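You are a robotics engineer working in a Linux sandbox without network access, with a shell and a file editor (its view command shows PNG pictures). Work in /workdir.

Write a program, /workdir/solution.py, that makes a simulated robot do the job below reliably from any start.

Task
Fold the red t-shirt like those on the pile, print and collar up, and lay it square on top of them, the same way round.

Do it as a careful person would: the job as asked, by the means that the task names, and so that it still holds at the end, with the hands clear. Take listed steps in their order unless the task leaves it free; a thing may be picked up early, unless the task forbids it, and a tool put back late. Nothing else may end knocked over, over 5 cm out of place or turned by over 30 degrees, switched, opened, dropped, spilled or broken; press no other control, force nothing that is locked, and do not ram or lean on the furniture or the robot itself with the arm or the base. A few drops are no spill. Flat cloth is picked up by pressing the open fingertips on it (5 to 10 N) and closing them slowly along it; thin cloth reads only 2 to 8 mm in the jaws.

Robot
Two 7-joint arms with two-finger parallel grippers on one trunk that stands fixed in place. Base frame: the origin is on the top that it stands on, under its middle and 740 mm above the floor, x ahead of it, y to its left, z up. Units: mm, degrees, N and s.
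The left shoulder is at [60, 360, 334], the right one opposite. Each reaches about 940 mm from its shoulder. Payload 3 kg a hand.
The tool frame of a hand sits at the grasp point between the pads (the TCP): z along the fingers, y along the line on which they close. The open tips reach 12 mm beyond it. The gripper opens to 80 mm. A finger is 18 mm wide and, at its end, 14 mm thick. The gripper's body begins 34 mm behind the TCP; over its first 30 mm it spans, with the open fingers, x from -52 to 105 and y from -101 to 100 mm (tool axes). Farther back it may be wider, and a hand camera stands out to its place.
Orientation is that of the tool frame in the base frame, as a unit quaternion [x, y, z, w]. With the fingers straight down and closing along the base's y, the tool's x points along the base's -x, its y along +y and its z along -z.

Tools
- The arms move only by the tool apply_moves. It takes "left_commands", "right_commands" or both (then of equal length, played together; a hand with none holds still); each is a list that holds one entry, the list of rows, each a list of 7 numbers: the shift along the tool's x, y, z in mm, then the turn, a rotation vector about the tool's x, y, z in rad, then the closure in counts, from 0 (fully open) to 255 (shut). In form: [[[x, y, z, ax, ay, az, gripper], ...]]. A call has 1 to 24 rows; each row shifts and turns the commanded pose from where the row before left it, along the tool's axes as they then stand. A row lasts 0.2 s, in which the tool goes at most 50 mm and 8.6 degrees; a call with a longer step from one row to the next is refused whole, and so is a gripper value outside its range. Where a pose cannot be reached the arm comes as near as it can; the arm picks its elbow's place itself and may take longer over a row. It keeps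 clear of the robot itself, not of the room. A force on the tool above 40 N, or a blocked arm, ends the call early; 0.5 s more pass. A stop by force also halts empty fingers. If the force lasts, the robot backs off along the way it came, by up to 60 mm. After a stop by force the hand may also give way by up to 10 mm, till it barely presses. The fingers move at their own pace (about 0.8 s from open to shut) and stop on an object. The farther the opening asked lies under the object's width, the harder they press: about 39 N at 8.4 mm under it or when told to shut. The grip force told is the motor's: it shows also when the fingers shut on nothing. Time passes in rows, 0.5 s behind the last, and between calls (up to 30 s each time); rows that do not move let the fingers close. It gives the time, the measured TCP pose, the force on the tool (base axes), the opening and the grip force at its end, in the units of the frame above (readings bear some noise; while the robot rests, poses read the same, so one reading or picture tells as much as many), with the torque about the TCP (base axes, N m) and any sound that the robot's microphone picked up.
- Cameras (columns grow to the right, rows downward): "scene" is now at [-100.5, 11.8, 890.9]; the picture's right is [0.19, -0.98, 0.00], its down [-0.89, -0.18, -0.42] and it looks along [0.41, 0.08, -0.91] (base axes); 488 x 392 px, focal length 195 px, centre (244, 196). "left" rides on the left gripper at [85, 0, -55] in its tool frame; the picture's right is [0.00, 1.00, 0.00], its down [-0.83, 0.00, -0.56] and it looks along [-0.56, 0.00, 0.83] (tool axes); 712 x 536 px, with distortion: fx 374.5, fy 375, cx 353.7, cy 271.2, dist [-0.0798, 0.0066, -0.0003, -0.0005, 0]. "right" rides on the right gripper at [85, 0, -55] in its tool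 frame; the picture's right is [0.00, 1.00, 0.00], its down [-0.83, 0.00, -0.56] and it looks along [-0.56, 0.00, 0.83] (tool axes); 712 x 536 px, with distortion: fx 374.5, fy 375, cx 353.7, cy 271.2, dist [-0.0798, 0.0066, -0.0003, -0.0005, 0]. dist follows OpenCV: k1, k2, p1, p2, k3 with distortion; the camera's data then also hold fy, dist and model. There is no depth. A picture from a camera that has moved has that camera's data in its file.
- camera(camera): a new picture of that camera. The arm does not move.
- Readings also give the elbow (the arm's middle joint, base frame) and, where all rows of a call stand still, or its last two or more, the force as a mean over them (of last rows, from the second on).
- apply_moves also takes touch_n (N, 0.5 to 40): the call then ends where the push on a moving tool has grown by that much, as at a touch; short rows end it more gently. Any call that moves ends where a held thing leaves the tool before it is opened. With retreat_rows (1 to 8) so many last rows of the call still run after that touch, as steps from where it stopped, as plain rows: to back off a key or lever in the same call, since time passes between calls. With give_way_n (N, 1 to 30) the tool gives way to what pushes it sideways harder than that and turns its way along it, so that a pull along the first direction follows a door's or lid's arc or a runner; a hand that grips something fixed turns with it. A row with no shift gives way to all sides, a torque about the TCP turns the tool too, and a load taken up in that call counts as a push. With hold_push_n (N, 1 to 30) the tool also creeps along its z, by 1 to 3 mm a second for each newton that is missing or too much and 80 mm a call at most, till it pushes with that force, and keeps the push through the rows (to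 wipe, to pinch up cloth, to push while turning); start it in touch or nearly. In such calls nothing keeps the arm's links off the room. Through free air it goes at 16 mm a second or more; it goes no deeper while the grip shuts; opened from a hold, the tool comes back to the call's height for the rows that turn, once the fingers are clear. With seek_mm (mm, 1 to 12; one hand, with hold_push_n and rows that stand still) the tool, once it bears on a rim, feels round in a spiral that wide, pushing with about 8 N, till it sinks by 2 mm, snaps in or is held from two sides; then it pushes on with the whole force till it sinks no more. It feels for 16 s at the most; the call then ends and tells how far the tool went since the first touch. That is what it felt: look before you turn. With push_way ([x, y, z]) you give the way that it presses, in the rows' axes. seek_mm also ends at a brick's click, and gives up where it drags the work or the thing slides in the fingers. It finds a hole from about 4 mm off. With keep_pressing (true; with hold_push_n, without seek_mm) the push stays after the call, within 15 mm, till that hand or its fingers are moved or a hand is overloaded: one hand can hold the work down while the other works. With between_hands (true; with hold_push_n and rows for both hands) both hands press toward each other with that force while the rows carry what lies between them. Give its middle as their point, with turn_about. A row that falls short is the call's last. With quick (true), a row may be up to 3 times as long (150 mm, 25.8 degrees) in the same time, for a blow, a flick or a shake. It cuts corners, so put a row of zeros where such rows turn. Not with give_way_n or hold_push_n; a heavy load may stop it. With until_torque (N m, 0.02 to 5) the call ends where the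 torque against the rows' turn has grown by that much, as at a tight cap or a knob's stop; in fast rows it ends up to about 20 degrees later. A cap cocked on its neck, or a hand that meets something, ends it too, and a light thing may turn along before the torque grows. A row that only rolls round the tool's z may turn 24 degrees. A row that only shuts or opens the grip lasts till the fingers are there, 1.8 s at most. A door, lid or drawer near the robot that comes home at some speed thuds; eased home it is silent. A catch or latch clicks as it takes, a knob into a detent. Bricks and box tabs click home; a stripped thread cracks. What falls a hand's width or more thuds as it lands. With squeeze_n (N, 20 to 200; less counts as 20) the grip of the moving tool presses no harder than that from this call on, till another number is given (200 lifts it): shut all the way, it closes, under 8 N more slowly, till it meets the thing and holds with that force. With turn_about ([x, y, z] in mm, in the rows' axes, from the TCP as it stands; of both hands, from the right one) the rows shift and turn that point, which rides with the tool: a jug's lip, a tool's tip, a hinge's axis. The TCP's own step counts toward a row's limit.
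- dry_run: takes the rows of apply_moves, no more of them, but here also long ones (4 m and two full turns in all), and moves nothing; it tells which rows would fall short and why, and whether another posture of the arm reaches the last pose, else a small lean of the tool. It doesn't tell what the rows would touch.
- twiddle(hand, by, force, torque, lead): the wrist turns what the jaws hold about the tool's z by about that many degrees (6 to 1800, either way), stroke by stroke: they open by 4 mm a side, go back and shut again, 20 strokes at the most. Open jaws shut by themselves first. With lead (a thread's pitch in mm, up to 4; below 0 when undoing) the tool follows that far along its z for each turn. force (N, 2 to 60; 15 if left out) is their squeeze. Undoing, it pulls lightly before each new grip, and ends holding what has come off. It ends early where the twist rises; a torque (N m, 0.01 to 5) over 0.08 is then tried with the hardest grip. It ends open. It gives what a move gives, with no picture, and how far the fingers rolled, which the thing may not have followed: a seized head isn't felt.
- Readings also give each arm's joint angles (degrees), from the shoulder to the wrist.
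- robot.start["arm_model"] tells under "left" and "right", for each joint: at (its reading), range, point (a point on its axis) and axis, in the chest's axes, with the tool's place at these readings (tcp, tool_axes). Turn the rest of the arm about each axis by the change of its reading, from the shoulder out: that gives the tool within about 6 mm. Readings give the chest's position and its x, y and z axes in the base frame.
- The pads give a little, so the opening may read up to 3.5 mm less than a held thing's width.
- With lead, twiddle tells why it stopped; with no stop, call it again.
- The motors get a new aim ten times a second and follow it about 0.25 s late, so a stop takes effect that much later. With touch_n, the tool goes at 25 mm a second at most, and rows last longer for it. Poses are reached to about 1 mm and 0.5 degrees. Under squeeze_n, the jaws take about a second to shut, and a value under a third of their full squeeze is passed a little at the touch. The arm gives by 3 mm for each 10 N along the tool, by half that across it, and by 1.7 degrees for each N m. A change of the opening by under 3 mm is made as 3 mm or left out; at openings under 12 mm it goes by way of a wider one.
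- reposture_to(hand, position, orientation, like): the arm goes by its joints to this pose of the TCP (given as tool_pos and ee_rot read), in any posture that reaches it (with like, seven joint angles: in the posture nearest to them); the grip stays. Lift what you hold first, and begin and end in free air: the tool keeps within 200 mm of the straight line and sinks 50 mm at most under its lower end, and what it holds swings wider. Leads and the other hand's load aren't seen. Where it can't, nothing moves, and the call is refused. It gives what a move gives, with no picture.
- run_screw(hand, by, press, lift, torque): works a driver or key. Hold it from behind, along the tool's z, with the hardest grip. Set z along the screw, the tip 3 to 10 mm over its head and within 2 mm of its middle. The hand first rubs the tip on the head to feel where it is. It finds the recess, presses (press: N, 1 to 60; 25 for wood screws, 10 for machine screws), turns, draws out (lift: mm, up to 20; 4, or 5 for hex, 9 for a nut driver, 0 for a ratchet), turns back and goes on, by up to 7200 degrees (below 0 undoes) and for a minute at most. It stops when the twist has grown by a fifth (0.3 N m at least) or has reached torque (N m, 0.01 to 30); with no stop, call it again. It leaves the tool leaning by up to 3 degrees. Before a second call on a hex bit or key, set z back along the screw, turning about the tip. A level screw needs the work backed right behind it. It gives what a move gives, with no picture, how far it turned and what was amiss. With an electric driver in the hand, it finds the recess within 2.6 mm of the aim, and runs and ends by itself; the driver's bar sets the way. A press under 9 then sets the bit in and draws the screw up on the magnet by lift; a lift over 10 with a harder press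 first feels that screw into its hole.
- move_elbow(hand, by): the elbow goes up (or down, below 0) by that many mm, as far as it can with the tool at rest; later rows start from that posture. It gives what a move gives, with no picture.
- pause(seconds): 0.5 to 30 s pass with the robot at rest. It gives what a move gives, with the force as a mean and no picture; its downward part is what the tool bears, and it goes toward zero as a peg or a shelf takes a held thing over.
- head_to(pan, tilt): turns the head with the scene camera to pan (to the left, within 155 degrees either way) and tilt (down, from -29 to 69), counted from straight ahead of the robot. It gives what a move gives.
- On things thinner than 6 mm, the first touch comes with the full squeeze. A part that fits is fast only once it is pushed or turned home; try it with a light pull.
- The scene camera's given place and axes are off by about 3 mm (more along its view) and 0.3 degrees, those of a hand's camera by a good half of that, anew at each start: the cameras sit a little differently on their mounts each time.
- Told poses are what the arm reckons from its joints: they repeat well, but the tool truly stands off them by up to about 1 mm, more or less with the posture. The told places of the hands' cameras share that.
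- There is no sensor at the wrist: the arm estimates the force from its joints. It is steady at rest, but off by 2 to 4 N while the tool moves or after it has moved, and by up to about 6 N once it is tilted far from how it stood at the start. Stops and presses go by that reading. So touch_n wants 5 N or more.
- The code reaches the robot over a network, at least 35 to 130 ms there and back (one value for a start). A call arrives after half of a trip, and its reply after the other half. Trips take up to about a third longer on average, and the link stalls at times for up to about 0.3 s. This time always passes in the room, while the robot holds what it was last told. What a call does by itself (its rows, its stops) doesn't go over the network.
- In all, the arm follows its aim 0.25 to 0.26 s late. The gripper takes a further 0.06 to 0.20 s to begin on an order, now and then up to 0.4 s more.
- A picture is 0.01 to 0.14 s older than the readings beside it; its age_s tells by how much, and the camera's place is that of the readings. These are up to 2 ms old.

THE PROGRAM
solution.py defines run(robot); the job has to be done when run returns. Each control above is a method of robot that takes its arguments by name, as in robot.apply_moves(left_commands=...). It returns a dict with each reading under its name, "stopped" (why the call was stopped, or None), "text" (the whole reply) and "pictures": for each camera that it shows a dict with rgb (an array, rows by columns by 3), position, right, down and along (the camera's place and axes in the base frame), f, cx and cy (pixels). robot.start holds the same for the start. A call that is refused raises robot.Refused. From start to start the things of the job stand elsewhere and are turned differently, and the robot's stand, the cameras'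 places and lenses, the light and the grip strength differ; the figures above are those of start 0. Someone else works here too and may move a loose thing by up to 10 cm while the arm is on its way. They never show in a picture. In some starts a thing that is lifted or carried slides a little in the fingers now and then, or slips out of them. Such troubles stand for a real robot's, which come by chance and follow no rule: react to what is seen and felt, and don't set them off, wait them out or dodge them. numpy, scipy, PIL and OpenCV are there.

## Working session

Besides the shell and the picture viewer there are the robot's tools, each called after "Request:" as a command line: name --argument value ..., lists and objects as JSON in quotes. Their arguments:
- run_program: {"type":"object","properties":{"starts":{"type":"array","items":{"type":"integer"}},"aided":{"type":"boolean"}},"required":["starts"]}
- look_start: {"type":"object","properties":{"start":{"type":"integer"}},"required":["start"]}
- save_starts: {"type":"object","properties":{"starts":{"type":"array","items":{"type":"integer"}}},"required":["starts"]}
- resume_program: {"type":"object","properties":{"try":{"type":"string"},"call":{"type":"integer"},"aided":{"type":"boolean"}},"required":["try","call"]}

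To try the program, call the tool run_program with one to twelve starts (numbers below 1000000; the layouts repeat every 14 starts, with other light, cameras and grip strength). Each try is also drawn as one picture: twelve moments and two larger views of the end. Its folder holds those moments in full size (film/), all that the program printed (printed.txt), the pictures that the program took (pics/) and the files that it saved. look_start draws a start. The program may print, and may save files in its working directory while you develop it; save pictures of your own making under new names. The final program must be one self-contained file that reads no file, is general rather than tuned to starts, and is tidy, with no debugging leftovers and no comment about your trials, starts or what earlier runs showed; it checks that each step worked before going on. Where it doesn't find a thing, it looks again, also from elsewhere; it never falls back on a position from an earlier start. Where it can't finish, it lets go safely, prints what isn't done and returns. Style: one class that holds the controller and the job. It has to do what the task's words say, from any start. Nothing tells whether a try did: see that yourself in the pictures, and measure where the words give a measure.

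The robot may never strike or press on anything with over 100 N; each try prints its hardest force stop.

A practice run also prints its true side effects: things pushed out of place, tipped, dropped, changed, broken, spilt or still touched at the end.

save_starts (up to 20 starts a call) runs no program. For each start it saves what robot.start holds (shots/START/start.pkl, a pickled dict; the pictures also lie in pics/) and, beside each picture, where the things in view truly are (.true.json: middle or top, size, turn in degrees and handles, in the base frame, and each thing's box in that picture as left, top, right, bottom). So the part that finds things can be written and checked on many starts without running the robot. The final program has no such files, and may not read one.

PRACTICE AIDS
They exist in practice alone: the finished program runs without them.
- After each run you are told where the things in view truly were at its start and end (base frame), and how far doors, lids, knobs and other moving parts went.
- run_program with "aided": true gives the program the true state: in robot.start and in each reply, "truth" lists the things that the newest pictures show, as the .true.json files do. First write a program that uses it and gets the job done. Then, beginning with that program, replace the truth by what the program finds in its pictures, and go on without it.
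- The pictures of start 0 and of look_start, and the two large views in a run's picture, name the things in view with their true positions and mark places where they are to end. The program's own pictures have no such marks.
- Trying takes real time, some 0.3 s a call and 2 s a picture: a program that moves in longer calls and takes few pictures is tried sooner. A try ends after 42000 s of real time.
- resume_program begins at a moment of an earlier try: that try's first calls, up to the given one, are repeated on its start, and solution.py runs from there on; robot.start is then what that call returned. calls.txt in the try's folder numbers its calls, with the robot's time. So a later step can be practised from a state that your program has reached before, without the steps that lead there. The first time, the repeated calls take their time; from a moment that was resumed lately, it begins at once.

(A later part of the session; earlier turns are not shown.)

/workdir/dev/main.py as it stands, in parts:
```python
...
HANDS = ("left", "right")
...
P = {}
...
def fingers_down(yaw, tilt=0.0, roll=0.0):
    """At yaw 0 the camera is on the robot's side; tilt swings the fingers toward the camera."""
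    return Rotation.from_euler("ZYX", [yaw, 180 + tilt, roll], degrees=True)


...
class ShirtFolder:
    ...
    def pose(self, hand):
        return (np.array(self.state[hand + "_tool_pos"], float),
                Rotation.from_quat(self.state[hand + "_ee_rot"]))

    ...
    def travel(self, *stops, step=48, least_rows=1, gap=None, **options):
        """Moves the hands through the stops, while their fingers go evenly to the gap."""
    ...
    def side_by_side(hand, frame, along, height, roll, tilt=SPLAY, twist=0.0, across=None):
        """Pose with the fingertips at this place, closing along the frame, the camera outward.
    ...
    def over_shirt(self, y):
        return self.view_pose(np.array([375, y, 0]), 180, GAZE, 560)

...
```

```bash
cd /workdir && cut -c1-420 runs/020_start148/printed.txt | head -90; cat runs/020_start148/calls.txt | cut -c1-150 | tail -12
```

```text
  NOTE variant 8 {'across': 44, 'splay': 18, 'tilt': 18}
   truth scene {'name': 'red t-shirt','centre': [289,-25,2],'corners': [[523,-188,2],[518,145,2],[170,225,3],[178,-279,3]],'top_z': 8,'own_corners': [[523,-188,2],[518,145,2],[170,225,3],[178,-279,3]],'lies_open': 1.0,'neck': [86,-28,2]}
   truth scene {'name': 'folded red t-shirt','centre': [337,457,52],'yaw': 82}
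[5.6 3s] see_shirt:298 l: [406,396,354] F[0,0,1] g79.9 j[-3,-20,-5,134,3,91,10] ex28 | r: [526,-22,451] F[0,0,0] g79.9 j[19,2,18,98,-1,80,-144] ex139 | 
   truth right {'name': 'red t-shirt','centre': [289,-25,2],'corners': [[523,-188,2],[518,145,2],[170,225,3],[178,-279,3]],'top_z': 8,'own_corners': [[523,-188,2],[518,145,2],[170,225,3],[178,-279,3]],'lies_open': 1.0,'neck': [86,-28,2]}
   truth right {'name': 'folded red t-shirt','centre': [337,457,52],'yaw': 82}
[6.5 5s] measure_pile:361 l: [406,395,354] F[-1,0,1] g79.9 j[-3,-20,-4,134,3,91,10] ex28 | 
   truth left {'name': 'red t-shirt','centre': [289,-25,2],'corners': [[523,-188,2],[518,145,2],[170,225,3],[178,-279,3]],'top_z': 8,'own_corners': [[523,-188,2],[518,145,2],[170,225,3],[178,-279,3]],'lies_open': 1.0,'neck': [86,-28,2]}
   truth left {'name': 'folded red t-shirt','centre': [337,457,52],'yaw': 82}
[8.2 7s] measure_pile:361 l: [365,542,356] F[-1,0,0] g79.9 j[-12,-20,-15,133,-8,91,-4] ex26 | 
   truth left {'name': 'red t-shirt','centre': [289,-25,2],'corners': [[523,-188,2],[518,145,2],[170,225,3],[178,-279,3]],'top_z': 8,'own_corners': [[523,-188,2],[518,145,2],[170,225,3],[178,-279,3]],'lies_open': 1.0,'neck': [86,-28,2]}
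   truth left {'name': 'folded red t-shirt','centre': [337,457,52],'yaw': 82}
  NOTE score=0.8100000023841858 design=[368.4 447.8  -8.5]
  NOTE shirt=[521.6 -19.5   1.1] pile=[333.6 460.   -7.2] size=[220.7 182.1] top=58 lo=[-439.7 -254.8] hi=[  1.1 255.3] at=[-292.2   -2.9]
[14.5 12s] see_shirt:298 l: [425,297,267] F[1,1,0] g79.9 j[39,-31,-30,156,-20,51,-139] ex7 | r: [527,-25,451] F[0,0,0] g79.9 j[18,2,17,98,0,79,-144] ex138 | 
[15.6 13s] see_shirt:298 l: [430,276,260] F[0,1,-1] g79.9 j[45,-28,-33,154,-19,51,-152] ex30 | r: [526,-24,452] F[0,-1,0] g79.9 j[19,2,18,98,-1,80,-144] ex139 | 
   truth right {'name': 'red t-shirt','centre': [289,-25,2],'corners': [[523,-188,2],[518,145,2],[170,225,3],[178,-279,3]],'top_z': 8,'own_corners': [[523,-188,2],[518,145,2],[170,225,3],[178,-279,3]],'lies_open': 1.0,'neck': [86,-28,2]}
   truth right {'name': 'folded red t-shirt','centre': [337,457,52],'yaw': 82}
  NOTE shirt=[522.  -19.3   0.8]
[18.2 15s] press_on:157 l: [213,-24,68] F[-1,1,-1] g79.9 j[74,12,-5,153,4,15,-114] ex108 | r: [474,-20,69] F[0,2,1] g79.9 j[23,26,15,130,-15,26,-131] ex243 | 
[20.4 26s] press_on:158 l: [213,-25,15] F[-2,1,1] g79.9 j[73,23,-3,150,9,7,-117] ex122 | r: [472,-20,16] F[0,0,2] g79.9 j[26,34,12,127,-18,21,-128] ex271 | 
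[21.3 38s] press_on:159 l: [213,-25,15] F[-1,2,6] g79.9 j[73,23,-3,150,9,7,-117] ex122 | r: [472,-20,15] F[-1,1,6] g79.9 j[25,34,12,127,-18,21,-128] ex271 | 
[23.1 58s] straighten:426 l: [252,-3,15] F[-3,-1,8] g79.9 j[66,23,-2,151,7,7,-123] ex145 | r: [512,-3,15] F[-3,0,7] g79.9 j[24,38,12,118,-18,26,-130] ex287 | 
[24.3 65s] straighten:429 l: [252,-1,82] F[-1,-1,0] g79.9 j[67,9,-5,154,3,17,-120] ex117 | r: [512,-3,82] F[0,1,1] g79.9 j[21,29,16,121,-15,32,-132] ex258 | 
[26.8 66s] see_shirt:298 l: [430,297,260] F[-1,1,-1] g79.9 j[40,-28,-31,155,-18,51,-156] ex20 | r: [525,-2,454] F[0,0,0] g79.9 j[15,5,23,95,-2,81,-141] ex150 | 
   truth right {'name': 'red t-shirt','centre': [328,-6,2],'corners': [[559,-173,2],[560,160,2],[212,244,2],[213,-257,2]],'top_z': 7,'own_corners': [[559,-173,2],[560,160,2],[212,244,2],[213,-257,2]],'lies_open': 1.0,'neck': [125,-5,2]}
   truth right {'name': 'folded red t-shirt','centre': [337,457,52],'yaw': 82}
[29.7 69s] press_on:157 l: [159,-95,68] F[0,0,0] g40.0 j[75,18,2,143,-2,20,-101] ex102 | r: [539,-96,69] F[0,0,1] g40.0 j[15,27,13,127,-13,28,-142] ex263 | 
[31.9 81s] press_on:158 l: [162,-97,15] F[-2,1,2] g40.0 j[76,27,1,141,-1,13,-102] ex109 | r: [538,-94,15] F[-2,1,4] g40.0 j[17,34,10,125,-16,22,-140] ex291 | 
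[32.8 93s] press_on:159 l: [162,-98,15] F[-1,2,8] g40.0 j[76,27,1,140,-1,13,-101] ex109 | r: [538,-94,15] F[-3,1,7] g40.0 j[17,34,10,125,-16,22,-140] ex291 | 
[34.9 123s] pinch:163 l: [162,-81,15] F[-1,-2,9] g6.8 j[76,26,1,144,-2,10,-102] ex110 | r: [538,-77,15] F[0,-2,6] g4.0 j[18,35,11,123,-16,22,-138] ex292 | 
[37.5 163s] fold_side:444 l: [162,6,170] OFF[0,2,-4],0 F[0,0,-1] g3.6 j[71,-13,3,161,2,32,-107] ex58 | r: [538,5,171] F[-1,0,0] g4.0 j[19,22,19,115,-10,44,-136] ex231 | 
[40.4 204s] fold_side:446 l: [161,-170,25] F[-1,1,0] g3.6 j[76,34,3,120,-6,36,-96] ex113 | r: [537,-170,24] F[0,0,0] g4.0 j[-10,33,28,135,16,11,-181] ex296 | 
[41.6 218s] let_go:172 l: [161,-171,24] F[0,1,1] g31.7 j[76,34,3,120,-6,36,-96] ex113 | r: [537,-170,24] F[1,0,0] g32.0 j[-10,33,28,135,15,11,-181] ex296 | 
[42.7 228s] fold_side:450 l: [162,-170,80] F[-1,-1,-1] g31.7 j[73,24,5,129,-4,27,-98] ex111 | r: [537,-170,80] F[1,2,-1] g32.0 j[17,21,5,135,-4,24,-156] ex239 | 
[45.5 230s] see_shirt:298 l: [430,221,262] F[-2,0,-2] g31.7 j[42,-22,-22,152,-11,50,-151] ex43 | r: [527,-76,453] F[0,1,0] g32.0 j[19,-3,12,104,0,79,-149] ex114 | 
   truth right {'name': 'red t-shirt','centre': [327,-63,4],'corners': [[556,-184,12],[559,72,2],[213,160,2],[138,-184,7]],'top_z': 21,'own_corners': [[556,-118,2],[559,72,2],[213,160,2],[217,-43,1]],'lies_open': 0.79,'neck': [126,-93,2]}
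   truth right {'name': 'folded red t-shirt','centre': [337,457,52],'yaw': 82}
  NOTE score=0.8700000047683716 guess=[559.2 -90.    0. ] fit=[559.1 -90.4  -0.3] res=[0.6 1.2 3.9]
[48.7 233s] press_on:157 l: [158,-2,68] F[0,1,0] g40.7 j[68,9,6,160,-5,12,-101] ex101 | r: [535,-5,68] F[-1,0,0] g41.0 j[28,32,9,117,-8,31,-137] ex263 | 
[51.6 254s] press_on:158 l: [157,-2,15] F[0,-1,4] g39.6 j[71,20,1,157,-10,3,-98] ex118 | r: [534,-5,15] F[0,1,2] g40.0 j[29,39,8,115,-10,27,-136] ex285 | 
[52.5 267s] press_on:159 l: [157,-2,15] F[-1,2,6] g39.6 j[71,20,1,157,-10,3,-98] ex118 | r: [534,-5,15] F[-1,0,6] g40.0 j[29,39,8,115,-10,27,-136] ex285 | 
[54.1 293s] pinch:163 l: [157,-19,15] F[1,1,3] g4.0 j[72,21,1,154,-10,4,-97] ex117 | r: [534,-22,15] F[0,4,7] g4.0 j[27,38,7,118,-11,25,-136] ex284 | 
[56.9 335s] fold_side:444 l: [156,-163,164] OFF[0,-1,-4],1 F[-1,0,-1] g4.0 j[67,12,12,131,-4,38,-98] ex100 | r: [534,-168,165] OFF[0,-2,-3],1 F[-1,1,1] g4.0 j[10,9,12,135,-3,37,-156] ex186 | 
[59.8 377s] fold_side:446 l: [156,-1,24] F[-1,0,2] g4.0 j[65,21,7,162,-5,-13,-104] ex131 | r: [535,-5,24] F[0,0,0] g4.0 j[31,42,10,105,-28,49,-120] ex286 | 
[61.0 390s] let_go:172 l: [156,-1,24] F[-1,0,1] g32.0 j[65,21,7,162,-5,-13,-104] ex131 | r: [535,-5,24] F[1,0,0] g32.0 j[31,42,10,105,-28,49,-120] ex286 | 
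[62.3 400s] fold_side:450 l: [157,-1,80] F[-1,0,-1] g32.0 j[66,6,8,160,-4,14,-103] ex96 | r: [535,-6,79] F[-1,1,1] g32.0 j[17,32,19,117,-18,34,-131] ex274 | 
[64.7 401s] see_shirt:298 l: [428,210,262] F[-2,-1,0] g32.0 j[44,-22,-22,151,-10,50,-150] ex47 | r: [527,-88,453] F[0,1,0] g32.0 j[5,-4,24,105,2,79,-151] ex108 | 
   truth right {'name': 'red t-shirt','centre': [327,-81,7],'corners': [[560,-162,12],[555,7,9],[137,-3,23],[139,-171,8]],'top_z': 24,'own_corners': [[555,-87,2],[555,-61,2],[211,-119,4],[214,-19,1]],'lies_open': 0.52,'neck': [130,-82,2]}
   truth right {'name': 'folded red t-shirt','centre': [337,457,52],'yaw': 82}
  NOTE strip=[558.6 -79.7   0.4] size=[431.8 178.6] widths=[179.5 171.2 162.8] score=0.8399999737739563 design=[-290.4   -6. ] yaw=-0.42
[68.0 404s] lift_by_middle:474 l: [414,74,200] F[-1,1,1] g32.0 j[48,-6,-10,151,29,26,-77] ex101 | r: [415,-236,202] F[0,0,0] g32.0 j[0,-18,16,160,37,39,-104] ex35 | 
[70.7 406s] press_on:157 l: [352,-32,73] F[-1,1,-1] g48.2 j[26,21,28,145,29,2,-67] ex207 | r: [353,-129,73] F[-1,1,1] g47.9 j[16,9,28,157,74,10,-121] ex168 | 
[72.9 424s] press_on:158 l: [354,-34,19] F[-1,1,4] g48.2 j[25,33,28,142,27,-6,-69] ex252 | r: [354,-129,19] F[-1,0,4] g47.9 j[15,24,28,148,98,3,-149] ex237 | 
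[73.9 436s] press_on:159 l: [354,-34,19] F[-2,1,6] g48.2 j[25,33,28,142,27,-6,-69] ex253 | r: [354,-129,19] F[-1,0,7] g47.9 j[15,24,28,148,98,3,-149] ex237 | 
[81.2 582s] pinch:163 l: [354,-35,19] F[-2,1,7] g6.8 j[26,33,28,142,27,-6,-69] ex252 | r: [354,-129,19] F[-2,1,8] g7.6 j[16,24,27,148,101,3,-151] ex237 | 
[82.7 610s] lift_by_middle:476 l: [354,-34,69] OFF[-40,0,-192],0 F[0,-1,0] g6.5 j[24,23,30,145,27,1,-66] ex214 | r: [353,-128,69] OFF[-41,1,-193],0 F[0,0,0] g7.6 j[15,11,29,156,77,8,-123] ex175 | stopped in row 5 (left hand): the arm was blocked (arm near the other arm); the commanded pose is now the measured one
time: 82.7
left_tool_pos: [353.6, -33.5, 69.1]
left_ee_rot: [0.694, 0.702, -0.111, 0.111]
left_ft_force: [-0.1, -0.8, -0.5]
left_ft_torque: [0.09, 0.0, -0.09]
left_finger_gap: 6.5
left_grip_force: 11.7
left_joint angles: [24.4, 22.6, 29.5, 145.1, 27.4, 0.9, -66.1]
left_elbow: [213.8, 245.9, 597.9]
right_tool_pos: [353.4, -127.5, 68.9]
right_ee_rot: [0.702, -0.696, -0.109, -0.11]
right_ft_force: [0.2, 0.0, -0.3]
right_ft_torque: [-0.06, -0.09, 0.14]
right_finger_gap: 7.6
right_grip_force: 13.0
right_joint angles: [14.8, 10.7, 29.1, 156.5, 76.7, 8.0, -123.3]
right_elbow: [174.8, -287.9, 631.0]
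left joints allow a turn about the tool's z of: [220.0, 0.0]
right joints allow a turn about the tool's z of: [240.0, -80.0]
chest position: [-0.1, -0.2, 333.9]
chest axes: [[1.0, 0.0, 0.0], [0.0, 1.0, 0.0], [0.0, 0.0, 1.0]]
head pan, tilt: [-12.2, 67.2]
stops so far: 1
stopped in row 5 (left hand): 
====================================================================================================================================================================================================================================================================================================================================================================================================================================
Traceback (most recent call last):
  File "solution.py", line 589, in run
    try: ShirtFolder(robot).run()
         ~~~~~~~~~~~~~~~~~~~~~~^^
32 56.9 s apply_moves
33 59.8 s apply_moves
34 61.0 s apply_moves
35 62.3 s apply_moves
36 64.7 s apply_moves
37 64.7 s camera
38 68.0 s apply_moves
39 70.7 s apply_moves
40 72.9 s apply_moves
41 73.9 s apply_moves
42 81.2 s apply_moves
43 82.7 s apply_moves
```

```bash
cd /workdir && for n in 143 147 153 140; do echo $n; grep -v truth runs/020_start$n/printed.txt | sed -n '/lift_by_middle/,/inspect/p' | cut -c1-260; done; ls shots | head -50; cat dev/util.py; sed -n 1,80p dev/kin.py
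```

```text
143
[67.2 377s] lift_by_middle:474 l: [419,75,201] F[0,-1,1] g32.5 j[70,-7,-33,151,29,26,-79] ex113 | r: [414,-235,202] F[2,0,0] g32.2 j[0,-18,16,160,41,39,-106] ex35 | 
[70.9 379s] press_on:157 l: [356,-36,73] F[1,0,1] g48.4 j[20,23,34,144,34,0,-75] ex220 | r: [355,-121,72] F[2,0,2] g48.4 j[16,10,28,156,80,10,-125] ex173 | 
[73.0 398s] press_on:158 l: [357,-36,19] F[0,-2,4] g48.4 j[22,34,32,141,32,-7,-76] ex262 | r: [356,-122,19] F[2,0,4] g48.1 j[18,24,25,146,106,5,-155] ex235 | 
[74.0 413s] press_on:159 l: [357,-36,18] F[-1,-1,6] g48.4 j[22,34,32,141,32,-7,-76] ex262 | r: [356,-122,18] F[1,0,7] g48.4 j[18,24,25,146,106,5,-155] ex236 | 
[76.2 451s] pinch:163 l: [358,-37,18] F[-1,-2,8] g7.3 j[22,34,32,141,32,-7,-76] ex263 | r: [355,-121,19] F[2,-2,6] g7.8 j[18,24,25,146,108,5,-156] ex235 | 
[79.9 524s] lift_by_middle:476 l: [397,-35,258] F[0,-1,1] g7.3 j[2,-7,45,141,48,32,-82] ex79 | r: [397,-124,259] F[0,1,0] g7.8 j[10,-23,20,156,51,43,-98] ex2 | 
[85.5 630s] lay_on_pile:490 l: [243,462,296] F[2,-2,2] g7.0 j[-32,-12,-4,144,6,112,-100] ex67 | r: [258,373,297] F[3,0,1] g7.3 j[42,52,33,65,39,77,-31] ex246 | 
[86.2 643s] lay_on_pile:490 l: [226,477,299] F[1,-1,2] g7.0 j[-33,-14,-5,145,2,112,-102] ex61 | r: [242,389,298] F[4,-3,2] g7.3 j[44,54,33,63,39,75,-30] ex239 | 
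[91.6 753s] lay_on_pile:493 l: [418,510,88] F[1,-2,1] g7.0 j[-28,28,-1,122,14,81,-106] ex252 | r: [425,419,94] F[-1,0,2] g7.3 j[51,75,20,44,28,45,-34] ex243 | 
[92.7 774s] let_go:172 l: [418,511,88] F[1,0,2] g35.1 j[-29,28,-1,122,14,80,-106] ex252 | r: [426,418,94] F[0,-1,2] g35.1 j[51,75,20,44,28,45,-34] ex243 | 
[93.9 793s] lay_on_pile:499 l: [433,528,147] F[0,0,2] g35.1 j[-29,23,-1,118,13,89,-105] ex234 | r: [435,400,155] F[1,-1,1] g35.1 j[47,64,21,57,29,45,-35] ex255 | 
[96.0 797s] lay_on_pile:501 r: [420,80,261] F[1,1,-1] g80.1 j[44,8,7,120,-1,52,-39] ex143 | 
[100.0 799s] inspect:525 l: [365,464,347] F[2,-1,1] g80.1 j[-34,-25,14,138,4,91,-5] ex21 | 
147
[71.9 442s] lift_by_middle:474 l: [418,73,201] F[0,1,0] g31.6 j[34,-6,3,150,36,29,-85] ex99 | r: [408,-236,202] F[2,-1,0] g31.6 j[1,-20,15,162,41,39,-105] ex29 | 
[74.6 444s] press_on:157 l: [354,-36,72] F[0,1,-1] g47.6 j[21,23,34,145,34,0,-75] ex219 | r: [353,-122,72] F[1,-2,-1] g47.6 j[18,10,26,155,86,9,-129] ex170 | 
[76.9 466s] press_on:158 l: [354,-36,19] F[-2,0,3] g47.6 j[21,34,33,142,32,-7,-77] ex263 | r: [351,-122,19] F[2,-1,3] g47.6 j[20,23,23,147,107,6,-154] ex230 | 
[78.0 484s] press_on:159 l: [354,-37,18] F[-2,1,4] g47.6 j[21,34,32,141,32,-7,-77] ex263 | r: [351,-122,18] F[1,0,5] g47.6 j[20,23,23,147,107,6,-155] ex231 | 
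[85.4 628s] pinch:163 l: [355,-38,18] F[-1,0,7] g7.0 j[21,34,32,141,31,-7,-77] ex264 | r: [351,-122,18] F[2,0,7] g6.4 j[20,23,23,147,107,6,-154] ex231 | 
[89.2 691s] lift_by_middle:476 l: [395,-37,257] OFF[1,-1,-4],1 F[-1,0,-3] g6.7 j[-2,-7,50,141,50,33,-83] ex76 | r: [390,-125,258] F[1,-2,-1] g6.4 j[12,-24,19,158,51,42,-97] ex-4 | 
[94.9 779s] lay_on_pile:490 l: [326,451,305] F[0,-1,-3] g6.2 j[-25,-2,12,131,-7,114,-112] ex131 | r: [285,371,306] F[4,0,-4] g5.6 j[39,34,34,94,65,38,-34] ex214 | 
[95.8 794s] lay_on_pile:490 l: [319,466,305] F[2,-2,-2] g6.2 j[-26,-2,11,131,-9,114,-113] ex128 | r: [280,385,304] F[2,-1,-2] g5.6 j[41,36,34,91,64,36,-32] ex213 | 
[101.2 894s] lay_on_pile:493 l: [492,380,93] F[-1,0,-2] g6.2 j[-22,36,18,110,-4,88,-104] ex300 | r: [452,299,96] F[2,0,-1] g5.6 j[35,54,24,84,53,36,-47] ex286 | 
[102.4 914s] let_go:172 l: [492,380,93] F[-1,1,-2] g35.0 j[-22,35,18,110,-4,88,-104] ex298 | r: [452,299,96] F[2,-1,-1] g35.6 j[36,54,24,84,53,37,-47] ex286 | 
[103.8 935s] lay_on_pile:499 l: [515,384,152] F[0,1,-2] g35.0 j[-22,32,19,105,-3,96,-105] ex287 | r: [463,278,154] F[2,-2,-1] g35.6 j[33,46,24,89,52,40,-45] ex279 | 
[106.4 937s] lay_on_pile:501 r: [420,80,260] F[1,0,0] g80.1 j[42,8,8,120,-2,52,-38] ex144 | 
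[111.0 939s] inspect:525 l: [428,396,354] F[0,1,-2] g78.1 j[-31,-17,23,130,5,91,-5] ex60 | 
153
[69.7 407s] lift_by_middle:474 l: [419,74,201] F[0,0,1] g32.0 j[24,-6,13,150,37,28,-84] ex96 | r: [419,-236,202] F[1,0,-1] g32.0 j[12,-17,3,160,35,37,-104] ex45 | 
[72.1 408s] press_on:157 l: [358,-38,73] F[0,1,2] g48.0 j[22,23,32,144,36,1,-75] ex217 | r: [359,-124,73] F[-2,0,-1] g48.0 j[29,9,14,155,82,12,-127] ex165 | 
[74.3 430s] press_on:158 l: [359,-38,19] F[-1,0,6] g48.0 j[22,34,32,141,34,-7,-77] ex263 | r: [359,-124,19] F[-1,-2,3] g48.0 j[28,22,14,148,100,10,-148] ex218 | 
[75.3 445s] press_on:159 l: [359,-38,18] F[-1,0,7] g48.0 j[22,34,32,141,34,-7,-77] ex263 | r: [359,-123,19] F[-1,-2,5] g48.0 j[28,22,14,148,100,10,-148] ex218 | 
[82.5 597s] pinch:163 l: [359,-39,18] F[1,0,7] g7.6 j[22,35,32,141,34,-8,-77] ex263 | r: [359,-122,19] F[2,-1,8] g6.4 j[29,22,14,148,100,10,-148] ex219 | 
[86.2 659s] lift_by_middle:476 l: [399,-36,258] F[0,-1,2] g7.4 j[6,-6,41,141,48,31,-81] ex82 | r: [399,-126,258] F[-2,2,-2] g6.2 j[21,-22,8,157,46,40,-96] ex16 | 
[91.8 747s] lay_on_pile:490 l: [306,449,296] F[0,2,0] g7.0 j[-21,-4,-4,135,6,113,-100] ex115 | r: [306,360,295] F[0,0,0] g5.0 j[43,46,23,72,51,72,-34] ex241 | 
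[92.7 761s] lay_on_pile:490 l: [301,464,296] F[0,4,0] g7.0 j[-22,-4,-5,134,4,113,-101] ex115 | r: [301,375,296] F[-2,-1,-2] g5.0 j[45,48,23,69,50,71,-32] ex239 | 
[98.1 861s] lay_on_pile:493 l: [496,464,86] F[0,2,2] g6.8 j[-22,35,2,108,12,86,-104] ex294 | r: [488,373,90] F[-4,0,1] g5.0 j[48,74,12,44,38,52,-40] ex264 | 
[99.3 882s] let_go:172 l: [496,465,86] F[0,4,2] g34.8 j[-22,35,2,108,12,86,-104] ex294 | r: [489,373,90] F[-1,-1,0] g35.0 j[48,74,12,44,37,51,-40] ex263 | 
[100.5 893s] lay_on_pile:499 l: [514,478,146] F[0,2,0] g34.8 j[-22,32,2,104,12,94,-103] ex280 | r: [499,355,151] F[-2,0,0] g35.0 j[47,63,10,55,41,52,-41] ex267 | 
[102.5 894s] lay_on_pile:501 r: [421,80,260] F[1,0,-2] g80.0 j[54,8,-4,120,1,52,-40] ex138 | 
[106.7 897s] inspect:525 l: [434,429,345] F[1,1,0] g80.0 j[-22,-14,11,129,2,89,-2] ex68 | 
140
[71.4 392s] lift_by_middle:474 l: [416,72,201] F[-1,1,4] g31.9 j[42,-6,-4,150,30,27,-77] ex101 | r: [422,-237,202] F[2,1,1] g31.7 j[-12,-18,28,158,41,41,-108] ex38 | 
[74.2 393s] press_on:157 l: [358,-36,73] F[-1,1,3] g48.3 j[25,22,29,145,27,2,-65] ex212 | r: [360,-130,73] F[1,0,0] g47.7 j[2,11,40,157,68,7,-118] ex181 | 
[76.4 413s] press_on:158 l: [358,-36,19] F[-2,0,4] g48.3 j[26,32,27,142,25,-6,-67] ex252 | r: [360,-130,19] F[2,1,6] g47.7 j[-17,38,57,150,78,-16,-139] ex300 | 
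[77.4 427s] press_on:159 l: [358,-36,19] F[-2,0,7] g48.3 j[26,33,27,142,25,-6,-67] ex252 | r: [360,-130,18] F[3,2,8] g47.7 j[-17,38,57,150,78,-16,-139] ex301 | 
[80.8 493s] pinch:163 l: [359,-36,19] F[-1,0,8] g6.1 j[26,33,27,142,25,-6,-67] ex253 | r: [359,-130,18] F[0,0,8] g7.2 j[-17,38,57,150,78,-16,-139] ex302 | 
[84.2 563s] lift_by_middle:476 l: [397,-35,259] F[1,2,0] g6.1 j[19,-5,29,139,25,34,-61] ex91 | r: [400,-131,260] F[1,1,-2] g7.2 j[-5,-26,35,154,43,48,-93] ex-12 | 
[89.8 664s] lay_on_pile:490 l: [348,503,308] F[-2,-2,3] g5.7 j[-8,-1,-12,126,-10,110,-111] ex134 | r: [330,410,310] F[4,-2,-1] g6.8 j[42,62,40,49,23,71,-13] ex254 | 
[91.6 694s] lay_on_pile:490 l: [220,593,304] F[-1,-2,2] g5.7 j[-15,-10,-20,139,-27,108,-120] ex74 | r: [198,500,304] F[3,-1,0] g6.8 j[55,66,42,45,26,54,-6] ex193 | 
[97.2 796s] lay_on_pile:493 l: [407,550,93] F[-1,0,4] g5.5 j[-11,27,-14,122,-4,79,-118] ex268 | r: [381,455,94] F[0,2,0] g6.8 j[52,78,29,45,18,36,-14] ex228 | 
[98.4 817s] let_go:172 l: [407,550,93] F[-1,0,4] g34.6 j[-11,27,-14,122,-4,79,-118] ex268 | r: [381,455,95] F[0,1,-1] g34.8 j[52,77,29,45,18,35,-13] ex228 | 
[99.7 840s] lay_on_pile:499 l: [429,555,153] F[-2,-2,5] g34.6 j[-10,23,-14,118,-5,87,-118] ex250 | r: [389,435,156] F[1,1,-2] g34.8 j[47,65,30,60,20,33,-14] ex247 | 
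[101.9 842s] lay_on_pile:501 r: [421,80,260] F[0,0,-1] g79.6 j[29,9,22,120,-4,52,-37] ex153 | 
[106.9 845s] inspect:525 l: [329,561,352] F[1,2,3] g79.6 j[-27,-22,-9,136,-2,91,2] ex15 | 
0
1
10
11
12
13
2
3
4
5
6
7
8
9
import numpy as np, cv2, pickle, json
def project(p, P):
    d=np.asarray(P,float)-np.asarray(p['position'])
    z=d@np.asarray(p['along']); x=d@np.asarray(p['right'])/z; y=d@np.asarray(p['down'])/z
    if p.get('dist') is not None:
        k1,k2,p1,p2,k3=p['dist']; r=x*x+y*y; k=1+k1*r+k2*r*r+k3*r**3
        x,y=x*k+2*p1*x*y+p2*(r+2*x*x), y*k+p1*(r+2*y*y)+2*p2*x*y
    u=p['cx']+p['f']*x; v=p['cy']+p.get('fy',p['f'])*y
    u=np.where(z>1,u,-1e4)
    return np.stack([u,v],-1)
def top(p,z=0,x0=-150,x1=750,y0=-650,y1=850,s=1.0,grid=True):
    xs=np.arange(x1,x0,-s); ys=np.arange(y1,y0,-s)
    X,Y=np.meshgrid(xs,ys,indexing='ij')
    uv=project(p,np.stack([X,Y,X*0+z],-1)).astype(np.float32)
    im=cv2.remap(np.ascontiguousarray(p['rgb'][...,::-1]),uv[...,0],uv[...,1],cv2.INTER_CUBIC)
    if grid:
        o=im.copy()
        for x in range(-100,800,100):
            r=int((x1-x)/s); cv2.line(o,(0,r),(im.shape[1],r),(255,255,0),1); cv2.putText(im,str(x),(2,r-2),0,.4,(255,0,0),1)
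        for y in range(-600,900,100):
            c=int((y1-y)/s); cv2.line(o,(c,0),(c,im.shape[0]),(255,255,0),1); cv2.putText(im,str(y),(c+2,12),0,.4,(255,0,0),1)
        im=cv2.addWeighted(im,.7,o,.3,0)
    return im
def load(path):
    p=json.load(open(path[:-4]+'.json')); p['rgb']=cv2.imread(path)[...,::-1]; return p
import numpy as np, pickle
from scipy.spatial.transform import Rotation as Rot
from scipy.optimize import least_squares
M=pickle.load(open('/workdir/shots/0/start.pkl','rb'))['arm_model']
def fk(h,q):
    m=M[h]; R=np.eye(3); t=np.zeros(3); pts=[]
    for a,p,q0,qi in zip(m['axis'],m['point'],m['at'],q):
        p=np.array(p); pts.append(R@p+t+[0,0,334])
        Ri=Rot.from_rotvec(np.array(a)*np.radians(qi-q0)).as_matrix()
        t=t+R@(p-Ri@p); R=R@Ri
    return R@np.array(m['tcp'])+t+[0,0,334], R@np.array(m['tool_axes']).T, np.array(pts)
def ik(h,p,R,q0=None,j3=0):
    m=M[h]
    if q0 is None:
        sg=1 if h=='left' else -1
        az=np.degrees(np.arctan2(p[1]-360*sg,p[0]-60)); y=R.apply([0,1,0]); yaw=np.degrees(np.arctan2(-y[0],y[1]))
        j1=-sg*az; j7=(sg*yaw+j1+225)%360-225
        q0=[j1,10,0,130,0,40,j7]
    def f(q):
        t,Q,_=fk(h,q); return np.r_[t-p,300*(Rot.from_matrix(Q)*R.inv()).as_rotvec(),0.3*(q[2]-j3)]
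    r=least_squares(f,q0); return r.x, fk(h,r.x)[2]
```

```bash
cd /workdir && cat > dev/t_clear.py <<'EOF'

P.update(across=48)
def run(robot):
    s=ShirtFolder(robot); s.trace=lambda part: None
    fr=np.array([355.,-80,0])
    def at(h,ac,t): return {hand:s.side_by_side(hand,fr,0,h,0,t,across=ac) for hand in HANDS}
    s.travel({"left":(np.array([430,220,260.]),fingers_down(-180)),"right":s.over_shirt(-80)})
    s.travel({hand:s.side_by_side(hand,fr,60,190,0,20,across=150) for hand in HANDS})
    for t in (18,20,22,24,28):
        s.travel(at(70,60,t),gap=6)
        for ac in range(48,18,-2):
            t0=s.state['time']
            try: s.travel(at(70,ac,t),at(50,ac,t),at(70,ac,t),step=20)
            except RuntimeError as e: print(t,ac,e); break
            got=(s.pose('left')[0]+s.pose('left')[1].apply([0,0,12])-s.pose('right')[0]-s.pose('right')[1].apply([0,0,12]))[1]/2
            print(t,ac,round(got,1),round(s.state['time']-t0,1),np.round(s.state['left_ft_force']),end=' | ')
            if got>ac+1.5 or np.linalg.norm(s.state['left_ft_force'])>8: break
        print()
    s.travel({hand:s.side_by_side(hand,fr,60,190,0,20,across=150) for hand in HANDS},gap=48)
    fr=np.array([480.,-330,0])
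    for t in (20,23,26,29):
        s.travel({'right':s.side_by_side('right',fr,0,40,0,t,across=1)})
        try: s.travel({'right':s.side_by_side('right',fr,0,-2,0,t,across=1)},step=2,touch_n=7)
        except RuntimeError as e: pass
        p,R=s.pose('right'); print('tilt',t,'tips',(p+R.apply([0,0,12])).round(1),s.state['right_ft_force'],s.state['right_ft_torque'],s.state['stopped'])
    s.travel({'right':s.side_by_side('right',fr,0,140,0,t,across=1)})
EOF
cat dev/main.py dev/t_clear.py > solution.py
```

```text
(no output)
```

Request:
run_program --starts '[8]' --aided true

```text
start 8: the program ran to its end; ended at 132 s after 83 calls; force stops 0; side effects: none; picture: runs/021_start8/film.png
truly, at the start (base frame, mm): red t-shirt middle [289.0, -25.0, 2.0], its own corners (two of the hem, then the upper outer ends) [[523.0, -188.0, 2.0], [518.0, 145.0, 2.0], [170.0, 225.0, 3.0], [178.0, -279.0, 3.0]], the middle of its top edge [86.0, -28.0, 2.0], 100% lying open; folded red t-shirt middle [337.0, 457.0, 52.0], turned 82.0 degrees; folded red t-shirt middle [335.0, 469.0, 31.0], turned 83.0 degrees; folded red t-shirt middle [329.0, 466.0, 10.0], turned 80.0 degrees
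truly, at the end (base frame, mm): red t-shirt middle [289.0, -25.0, 2.0], its own corners (two of the hem, then the upper outer ends) [[523.0, -188.0, 2.0], [518.0, 145.0, 2.0], [170.0, 225.0, 3.0], [178.0, -279.0, 3.0]], the middle of its top edge [86.0, -28.0, 2.0], 100% lying open; folded red t-shirt middle [337.0, 457.0, 52.0], turned 82.0 degrees; folded red t-shirt middle [335.0, 469.0, 31.0], turned 83.0 degrees; folded red t-shirt middle [329.0, 466.0, 10.0], turned 80.0 degrees
0 39.9 1.7 [-0.  0.  1.] | 20 38 37.9 1.7 [-1.  0.  2.] | 20 36 35.8 1.6 [-1. -1.  1.] | 20 34 34.2 1.7 [ 2. -0. -1.] | 20 32 31.5 1.6 [0. 1. 2.] | 20 30 30.2 1.6 [ 0. -1.  1.] | 20 28 29.0 1.6 [ 0.  2. -2.] | 20 26 27.9 1.6 [ 1. 14. -0.] | 
22 48 48.6 1.5 [ 2. -2. -1.] | 22 46 45.7 1.2 [ 1. -0.  0.] | 22 44 44.2 1.2 [ 1. -2. -1.] | 22 42 42.1 1.3 [ 1.  1. -0.] | 22 40 39.8 1.2 [ 2. -0. -0.] | 22 38 38.0 1.2 [ 0.  0. -0.] | 22 36 36.2 1.2 [ 1. -0. -1.] | 22 34 34.4 1.3 [-0. -1. -0.] | 22 32 31.5 1.2 [-0. -1. -1.] | 22 30 30.2 1.2 [ 2. -1.  1.] | 22 28 28.0 1.2 [ 1. -0.  0.] | 22 26 26.2 1.4 [-0.  2. -1.] | 22 24 25.5 1.5 [ 0. 10. -2.] | 
24 48 48.7 1.2 [-1. -2.  1.] | 24 46 45.8 1.2 [ 2. -1.  0.] | 24 44 44.7 1.2 [ 2.  0. -1.] | 24 42 41.4 1.3 [-0. -1. -1.] | 24 40 40.3 1.2 [ 2.  1. -1.] | 24 38 38.0 1.3 [-1.  1. -0.] | 24 36 35.9 1.3 [ 0. -1. -0.] | 24 34 33.9 1.2 [ 1. -1. -1.] | 24 32 32.5 1.2 [ 2. -0. -1.] | 24 30 29.7 1.3 [ 2. -1. -2.] | 24 28 28.2 1.3 [ 1. -0. -1.] | 24 26 25.7 1.2 [ 2. -2.  0.] | 24 24 24.2 1.2 [ 1. -1. -0.] | 24 22 23.3 1.3 [ 1.  5. -4.] | 24 20 22.1 1.3 [ 1. 15. -2.] | 
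28 48 48.2 1.5 [0. 0. 1.] | 28 46 46.2 1.2 [ 1.  0. -1.] | 28 44 44.4 1.2 [ 1.  1. -2.] | 28 42 41.7 1.4 [1. 1. 1.] | 28 40 40.3 1.5 [2. 1. 1.] | 28 38 37.8 1.3 [ 1. -1.  0.] | 28 36 35.7 1.3 [ 2. -1. -0.] | 28 34 34.0 1.4 [-1.  0.  1.] | 28 32 32.4 1.4 [ 0. -1.  0.] | 28 30 29.8 1.2 [ 0. -1.  1.] | 28 28 28.2 1.2 [1. 1. 0.] | 28 26 25.6 1.2 [-0.  1.  0.] | 28 24 24.3 1.4 [2. 0. 2.] | 28 22 21.9 1.2 [-0.  0. -1.] | 28 20 19.9 1.5 [2. 1. 1.] | 
tilt 20 tips [ 479.8 -331.2    3.3] [0.1, 1.3, 0.0] [-0.16, 0.1, 0.23] stopped in row 21 (right hand): the force on the tool changed by as much as was asked; the commanded pose now lies on the row's line, as far along as the tool got
tilt 23 tips [ 480.1 -330.5    3.8] [0.7, -0.1, -0.3] [0.07, -0.01, 0.36] stopped in row 21 (right hand): the force on the tool changed by as much as was asked; the commanded pose now lies on the row's line, as far along as the tool got
tilt 26 tips [ 479.7 -330.9    4.3] [0.6, 1.0, -0.4] [-0.13, 0.1, 0.08] stopped in row 20 (right hand): the force on the tool changed by as much as was asked; the commanded pose now lies on the row's line, as far along as the tool got
tilt 29 tips [ 480.3 -332.6    4.7] [0.9, 0.0, -0.2] [0.0, 0.25, 0.11] stopped in row 21 (right hand): the force on the tool changed by as much as was asked; the commanded pose now lies on the row's line, as far along as the tool got
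```

```bash
cd /workdir && grep -h "NOTE strip" runs/020*/printed.txt | cut -c1-170; cat dev/strip.py; python3 dev/strip.py 020; grep -h "NOTE shirt.*pile" runs/020*/printed.txt | cut -c1-170;  grep -h -m1 "NOTE score" runs/020*/printed.txt
```

```text
  NOTE strip=[564.  -80.1   0.8] size=[434.5 181.5] widths=[180.7 177.4 174.1] score=0.8199999928474426 design=[-291.3   -1.9] yaw=0.16
  NOTE strip=[559.8 -82.9   0.2] size=[432.3 181.7] widths=[178.9 177.9 176.9] score=0.7599999904632568 design=[-291.6   -4.1] yaw=0.34
  NOTE strip=[563.1 -90.4  -2.2] size=[437.  178.4] widths=[177.3 173.1 168.9] score=0.8399999737739563 design=[-293.5   -2.3] yaw=0.69
  NOTE strip=[563.1 -81.9  -0.9] size=[438.3 180.2] widths=[173.4 173.5 173.7] score=0.800000011920929 design=[-296.4   -1.3] yaw=0.38
  NOTE strip=[560.  -82.9  -0.4] size=[436.5 180.1] widths=[177.4 175.6 173.7] score=0.7699999809265137 design=[-293.2   -4.1] yaw=0.44
  NOTE strip=[561.5 -87.4  -0.8] size=[438.  181.5] widths=[182.4 175.4 168.4] score=0.7900000214576721 design=[-294.8   -2.8] yaw=0.28
  NOTE strip=[558.6 -86.   -0.9] size=[432.8 178.8] widths=[175.  173.8 172.5] score=0.8399999737739563 design=[-290.5   -0.4] yaw=-0.05
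  NOTE strip=[561.2 -85.4  -1.7] size=[440.2 176.8] widths=[174.8 172.6 170.3] score=0.8399999737739563 design=[-291.7   -0.5] yaw=-0.28
  NOTE strip=[558.6 -79.7   0.4] size=[431.8 178.6] widths=[179.5 171.2 162.8] score=0.8399999737739563 design=[-290.4   -6. ] yaw=-0.42
  NOTE strip=[561.2 -76.1   0.5] size=[436.8 180.9] widths=[175.  176.7 178.5] score=0.7799999713897705 design=[-293.    -4.9] yaw=0.55
  NOTE strip=[563.  -80.4   0.1] size=[434.9 184.6] widths=[178.3 177.9 177.6] score=0.7599999904632568 design=[-293.3    2.2] yaw=-1.1
import sys,glob,ast,re,numpy as np
for d in [d for a in sys.argv[1:] for d in sorted(glob.glob(f'runs/{a}*'),key=lambda d:int(d.split('start')[1]))]:
    L=open(d+'/printed.txt').read().splitlines(); out=[d[9:]]; t=None
    for l in L:
        if l.startswith('   truth') and "'red t-shirt'" in l: t=ast.literal_eval(l[l.index('{'):])
        if 'NOTE strip' in l or 'guess=' in l:
            n=t['neck'][1]; c=np.array(t['corners']); o=np.array(t['own_corners'])
            out.append(f"| n{n} hem{(c[:2,1]-n).tolist()} sh{(c[[3,2],1]-n).tolist()} flap{(o[:2,1]-n).tolist()} slv{(o[[3,2],1]-n).tolist()} z{t['top_z']}".replace(', ',','))
            if 'strip' in l: out.append(re.sub(r' +',' ',re.search(r'widths=\[.*?\]',l)[0][6:]+re.search(r'design=.*',l)[0][14:]))
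        if 'lift_by_middle' in l: g=re.findall(r' g([\d.]+)',l)
    print(*out,*g)
start140 | n-95 hem[-85,167] sh[-90,253] flap[-23,167] slv[48,253] z21 | n-87 hem[-83,95] sh[-93,81] flap[-13,33] slv[57,-50] z25 =[180.7 177.4 174.1] -1.9] yaw=0.16 6.1 7.2
start141 | n-96 hem[-83,169] sh[-86,253] flap[-23,169] slv[56,253] z20 | n-86 hem[-87,95] sh[-88,85] flap[-20,31] slv[61,-48] z21 =[178.9 177.9 176.9] -4.1] yaw=0.34 5.9 7.0
start142 | n-96 hem[-88,168] sh[-86,254] flap[-24,168] slv[59,254] z19 | n-74 hem[72,82] sh[-102,-89] flap[-31,5] slv[60,-51] z23 =[177.3 173.1 168.9] -2.3] yaw=0.69 6.5 5.3
start143 | n-95 hem[-84,168] sh[-90,254] flap[-25,168] slv[57,254] z20 | n-75 hem[-95,83] sh[-89,84] flap[-27,25] slv[63,-53] z22 =[173.4 173.5 173.7] -1.3] yaw=0.38 7.3 7.8
start144 | n-96 hem[-90,169] sh[-90,253] flap[-22,169] slv[57,253] z19 | n-82 hem[-90,92] sh[-89,83] flap[-19,30] slv[65,-43] z26 =[177.4 175.6 173.7] -4.1] yaw=0.44 6.1 7.2
start145 | n-97 hem[-87,170] sh[-83,253] flap[-22,170] slv[59,253] z22 | n-84 hem[-90,85] sh[-89,81] flap[-19,16] slv[59,-45] z25 =[182.4 175.4 168.4] -2.8] yaw=0.28 6.2 5.9
start146 | n-95 hem[-87,167] sh[-91,252] flap[-23,167] slv[38,252] z21 | n-76 hem[-99,83] sh[-89,82] flap[-28,20] slv[54,-49] z22 =[175. 173.8 172.5] -0.4] yaw=-0.05 5.1 6.7
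start147 | n-95 hem[-87,167] sh[-88,253] flap[-23,167] slv[54,253] z21 | n-73 hem[73,80] sh[-101,-87] flap[-31,7] slv[60,-49] z23 =[174.8 172.6 170.3] -0.5] yaw=-0.28 6.7 6.4
start148 | n-93 hem[-91,165] sh[-91,253] flap[-25,165] slv[50,253] z21 | n-82 hem[-80,89] sh[-89,79] flap[-5,21] slv[63,-37] z24 =[179.5 171.2 162.8] -6. ] yaw=-0.42
start150
start152 | n-98 hem[-83,171] sh[-76,254] flap[-19,171] slv[52,254] z23 | n-84 hem[-87,96] sh[-81,82] flap[-16,35] slv[65,-40] z25 =[175. 176.7 178.5] -4.9] yaw=0.55 6.2 6.9
start153 | n-86 hem[-90,160] sh[-95,249] flap[-31,160] slv[36,249] z22 | n-72 hem[-101,84] sh[-98,76] flap[-31,22] slv[40,-43] z23 =[178.3 177.9 177.6] 2.2] yaw=-1.1 7.4 6.2
  NOTE shirt=[556.3  86.3   7. ] pile=[287.6 528.5 -12.8] size=[222.2 183.4] top=58 lo=[-443.2 -256.1] hi=[  1.1 257.6] at=[-293.5   -2.7]
  NOTE shirt=[541.8  31.3   8. ] pile=[304.5 460.4 -11.5] size=[223.4 182.6] top=53 lo=[-443.6 -255.8] hi=[  0.9 256.5] at=[-293.5   -2.6]
  NOTE shirt=[512.8  -8.9   6. ] pile=[402.3 418.3  25.2] size=[221.4 181.9] top=55 lo=[-447.8 -257.8] hi=[  1.  258.2] at=[-295.1   -3. ]
  NOTE shirt=[546.2   6.6   1.8] pile=[313.7 446.7   9.8] size=[223.7 182.7] top=53 lo=[-447.1 -258.8] hi=[  0.8 259. ] at=[-296.1   -2.9]
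  NOTE shirt=[503.7  79.7  15.3] pile=[292.2 473.8  33.5] size=[222.  183.2] top=51 lo=[-443.5 -255.9] hi=[  1.1 256.1] at=[-293.8   -2.3]
  NOTE shirt=[514.8  26.9   5.5] pile=[323.8 522.4  -5.8] size=[223.8 182.9] top=55 lo=[-445.3 -257.1] hi=[  1.1 257. ] at=[-295.    -2.8]
  NOTE shirt=[543.1  27.1   0.8] pile=[369.3 463.6  -1.5] size=[222.1 181.9] top=55 lo=[-444.4 -256.2] hi=[  1.  255.5] at=[-293.1   -3.2]
  NOTE shirt=[502.2  -2.4  -1.6] pile=[373.5 389.4 -26. ] size=[220.7 183.3] top=59 lo=[-446.3 -257.4] hi=[  0.8 257.3] at=[-294.5   -2.9]
  NOTE shirt=[521.6 -19.5   1.1] pile=[333.6 460.   -7.2] size=[220.7 182.1] top=58 lo=[-439.7 -254.8] hi=[  1.1 255.3] at=[-292.2   -2.9]
  NOTE shirt=[498.9  55.5  16.5] pile=[365.4 383.8  33.8] size=[221. 183.] top=53 lo=[-443.1 -256.4] hi=[  0.9 257.1] at=[-294.1   -2.5]
  NOTE shirt=[535.7 -15.6  -0.6] pile=[382.2 419.2   0. ] size=[223.5 181.5] top=51 lo=[-444.2 -254.8] hi=[  1.1 256.8] at=[-294.2   -2.7]
  NOTE score=0.7599999904632568 design=[322.7 513.7 -14.5]
  NOTE score=0.75 design=[338.5 445.4 -12.5]
  NOTE score=0.7400000095367432 design=[437.8 427.1  24.5]
  NOTE score=0.7699999809265137 design=[350.7 445.    8.5]
  NOTE score=0.7900000214576721 design=[326.6 486.8  32.5]
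  NOTE score=0.7900000214576721 design=[360.5 510.1  -7.5]
  NOTE score=0.7799999713897705 design=[406.4 455.   -2.5]
  NOTE score=0.7699999809265137 design=[403.7 368.9 -25. ]
  NOTE score=0.8100000023841858 design=[368.4 447.8  -8.5]
  NOTE score=0.7699999809265137 design=[398.8 398.1  33.5]
  NOTE score=0.800000011920929 design=[418.9 410.3  -3. ]
```

```bash
cd /workdir && python3 - <<'EOF'
import cv2,numpy as np,glob
ims=[cv2.imread(glob.glob(f'shots/{n}/pics/*scene.png')[0]) for n in (0,4,9,10,11,12)]
cv2.imwrite('/tmp/m.png',np.vstack([np.hstack(ims[:3]),np.hstack(ims[3:])]))
EOF
```

```text
(no output)
```

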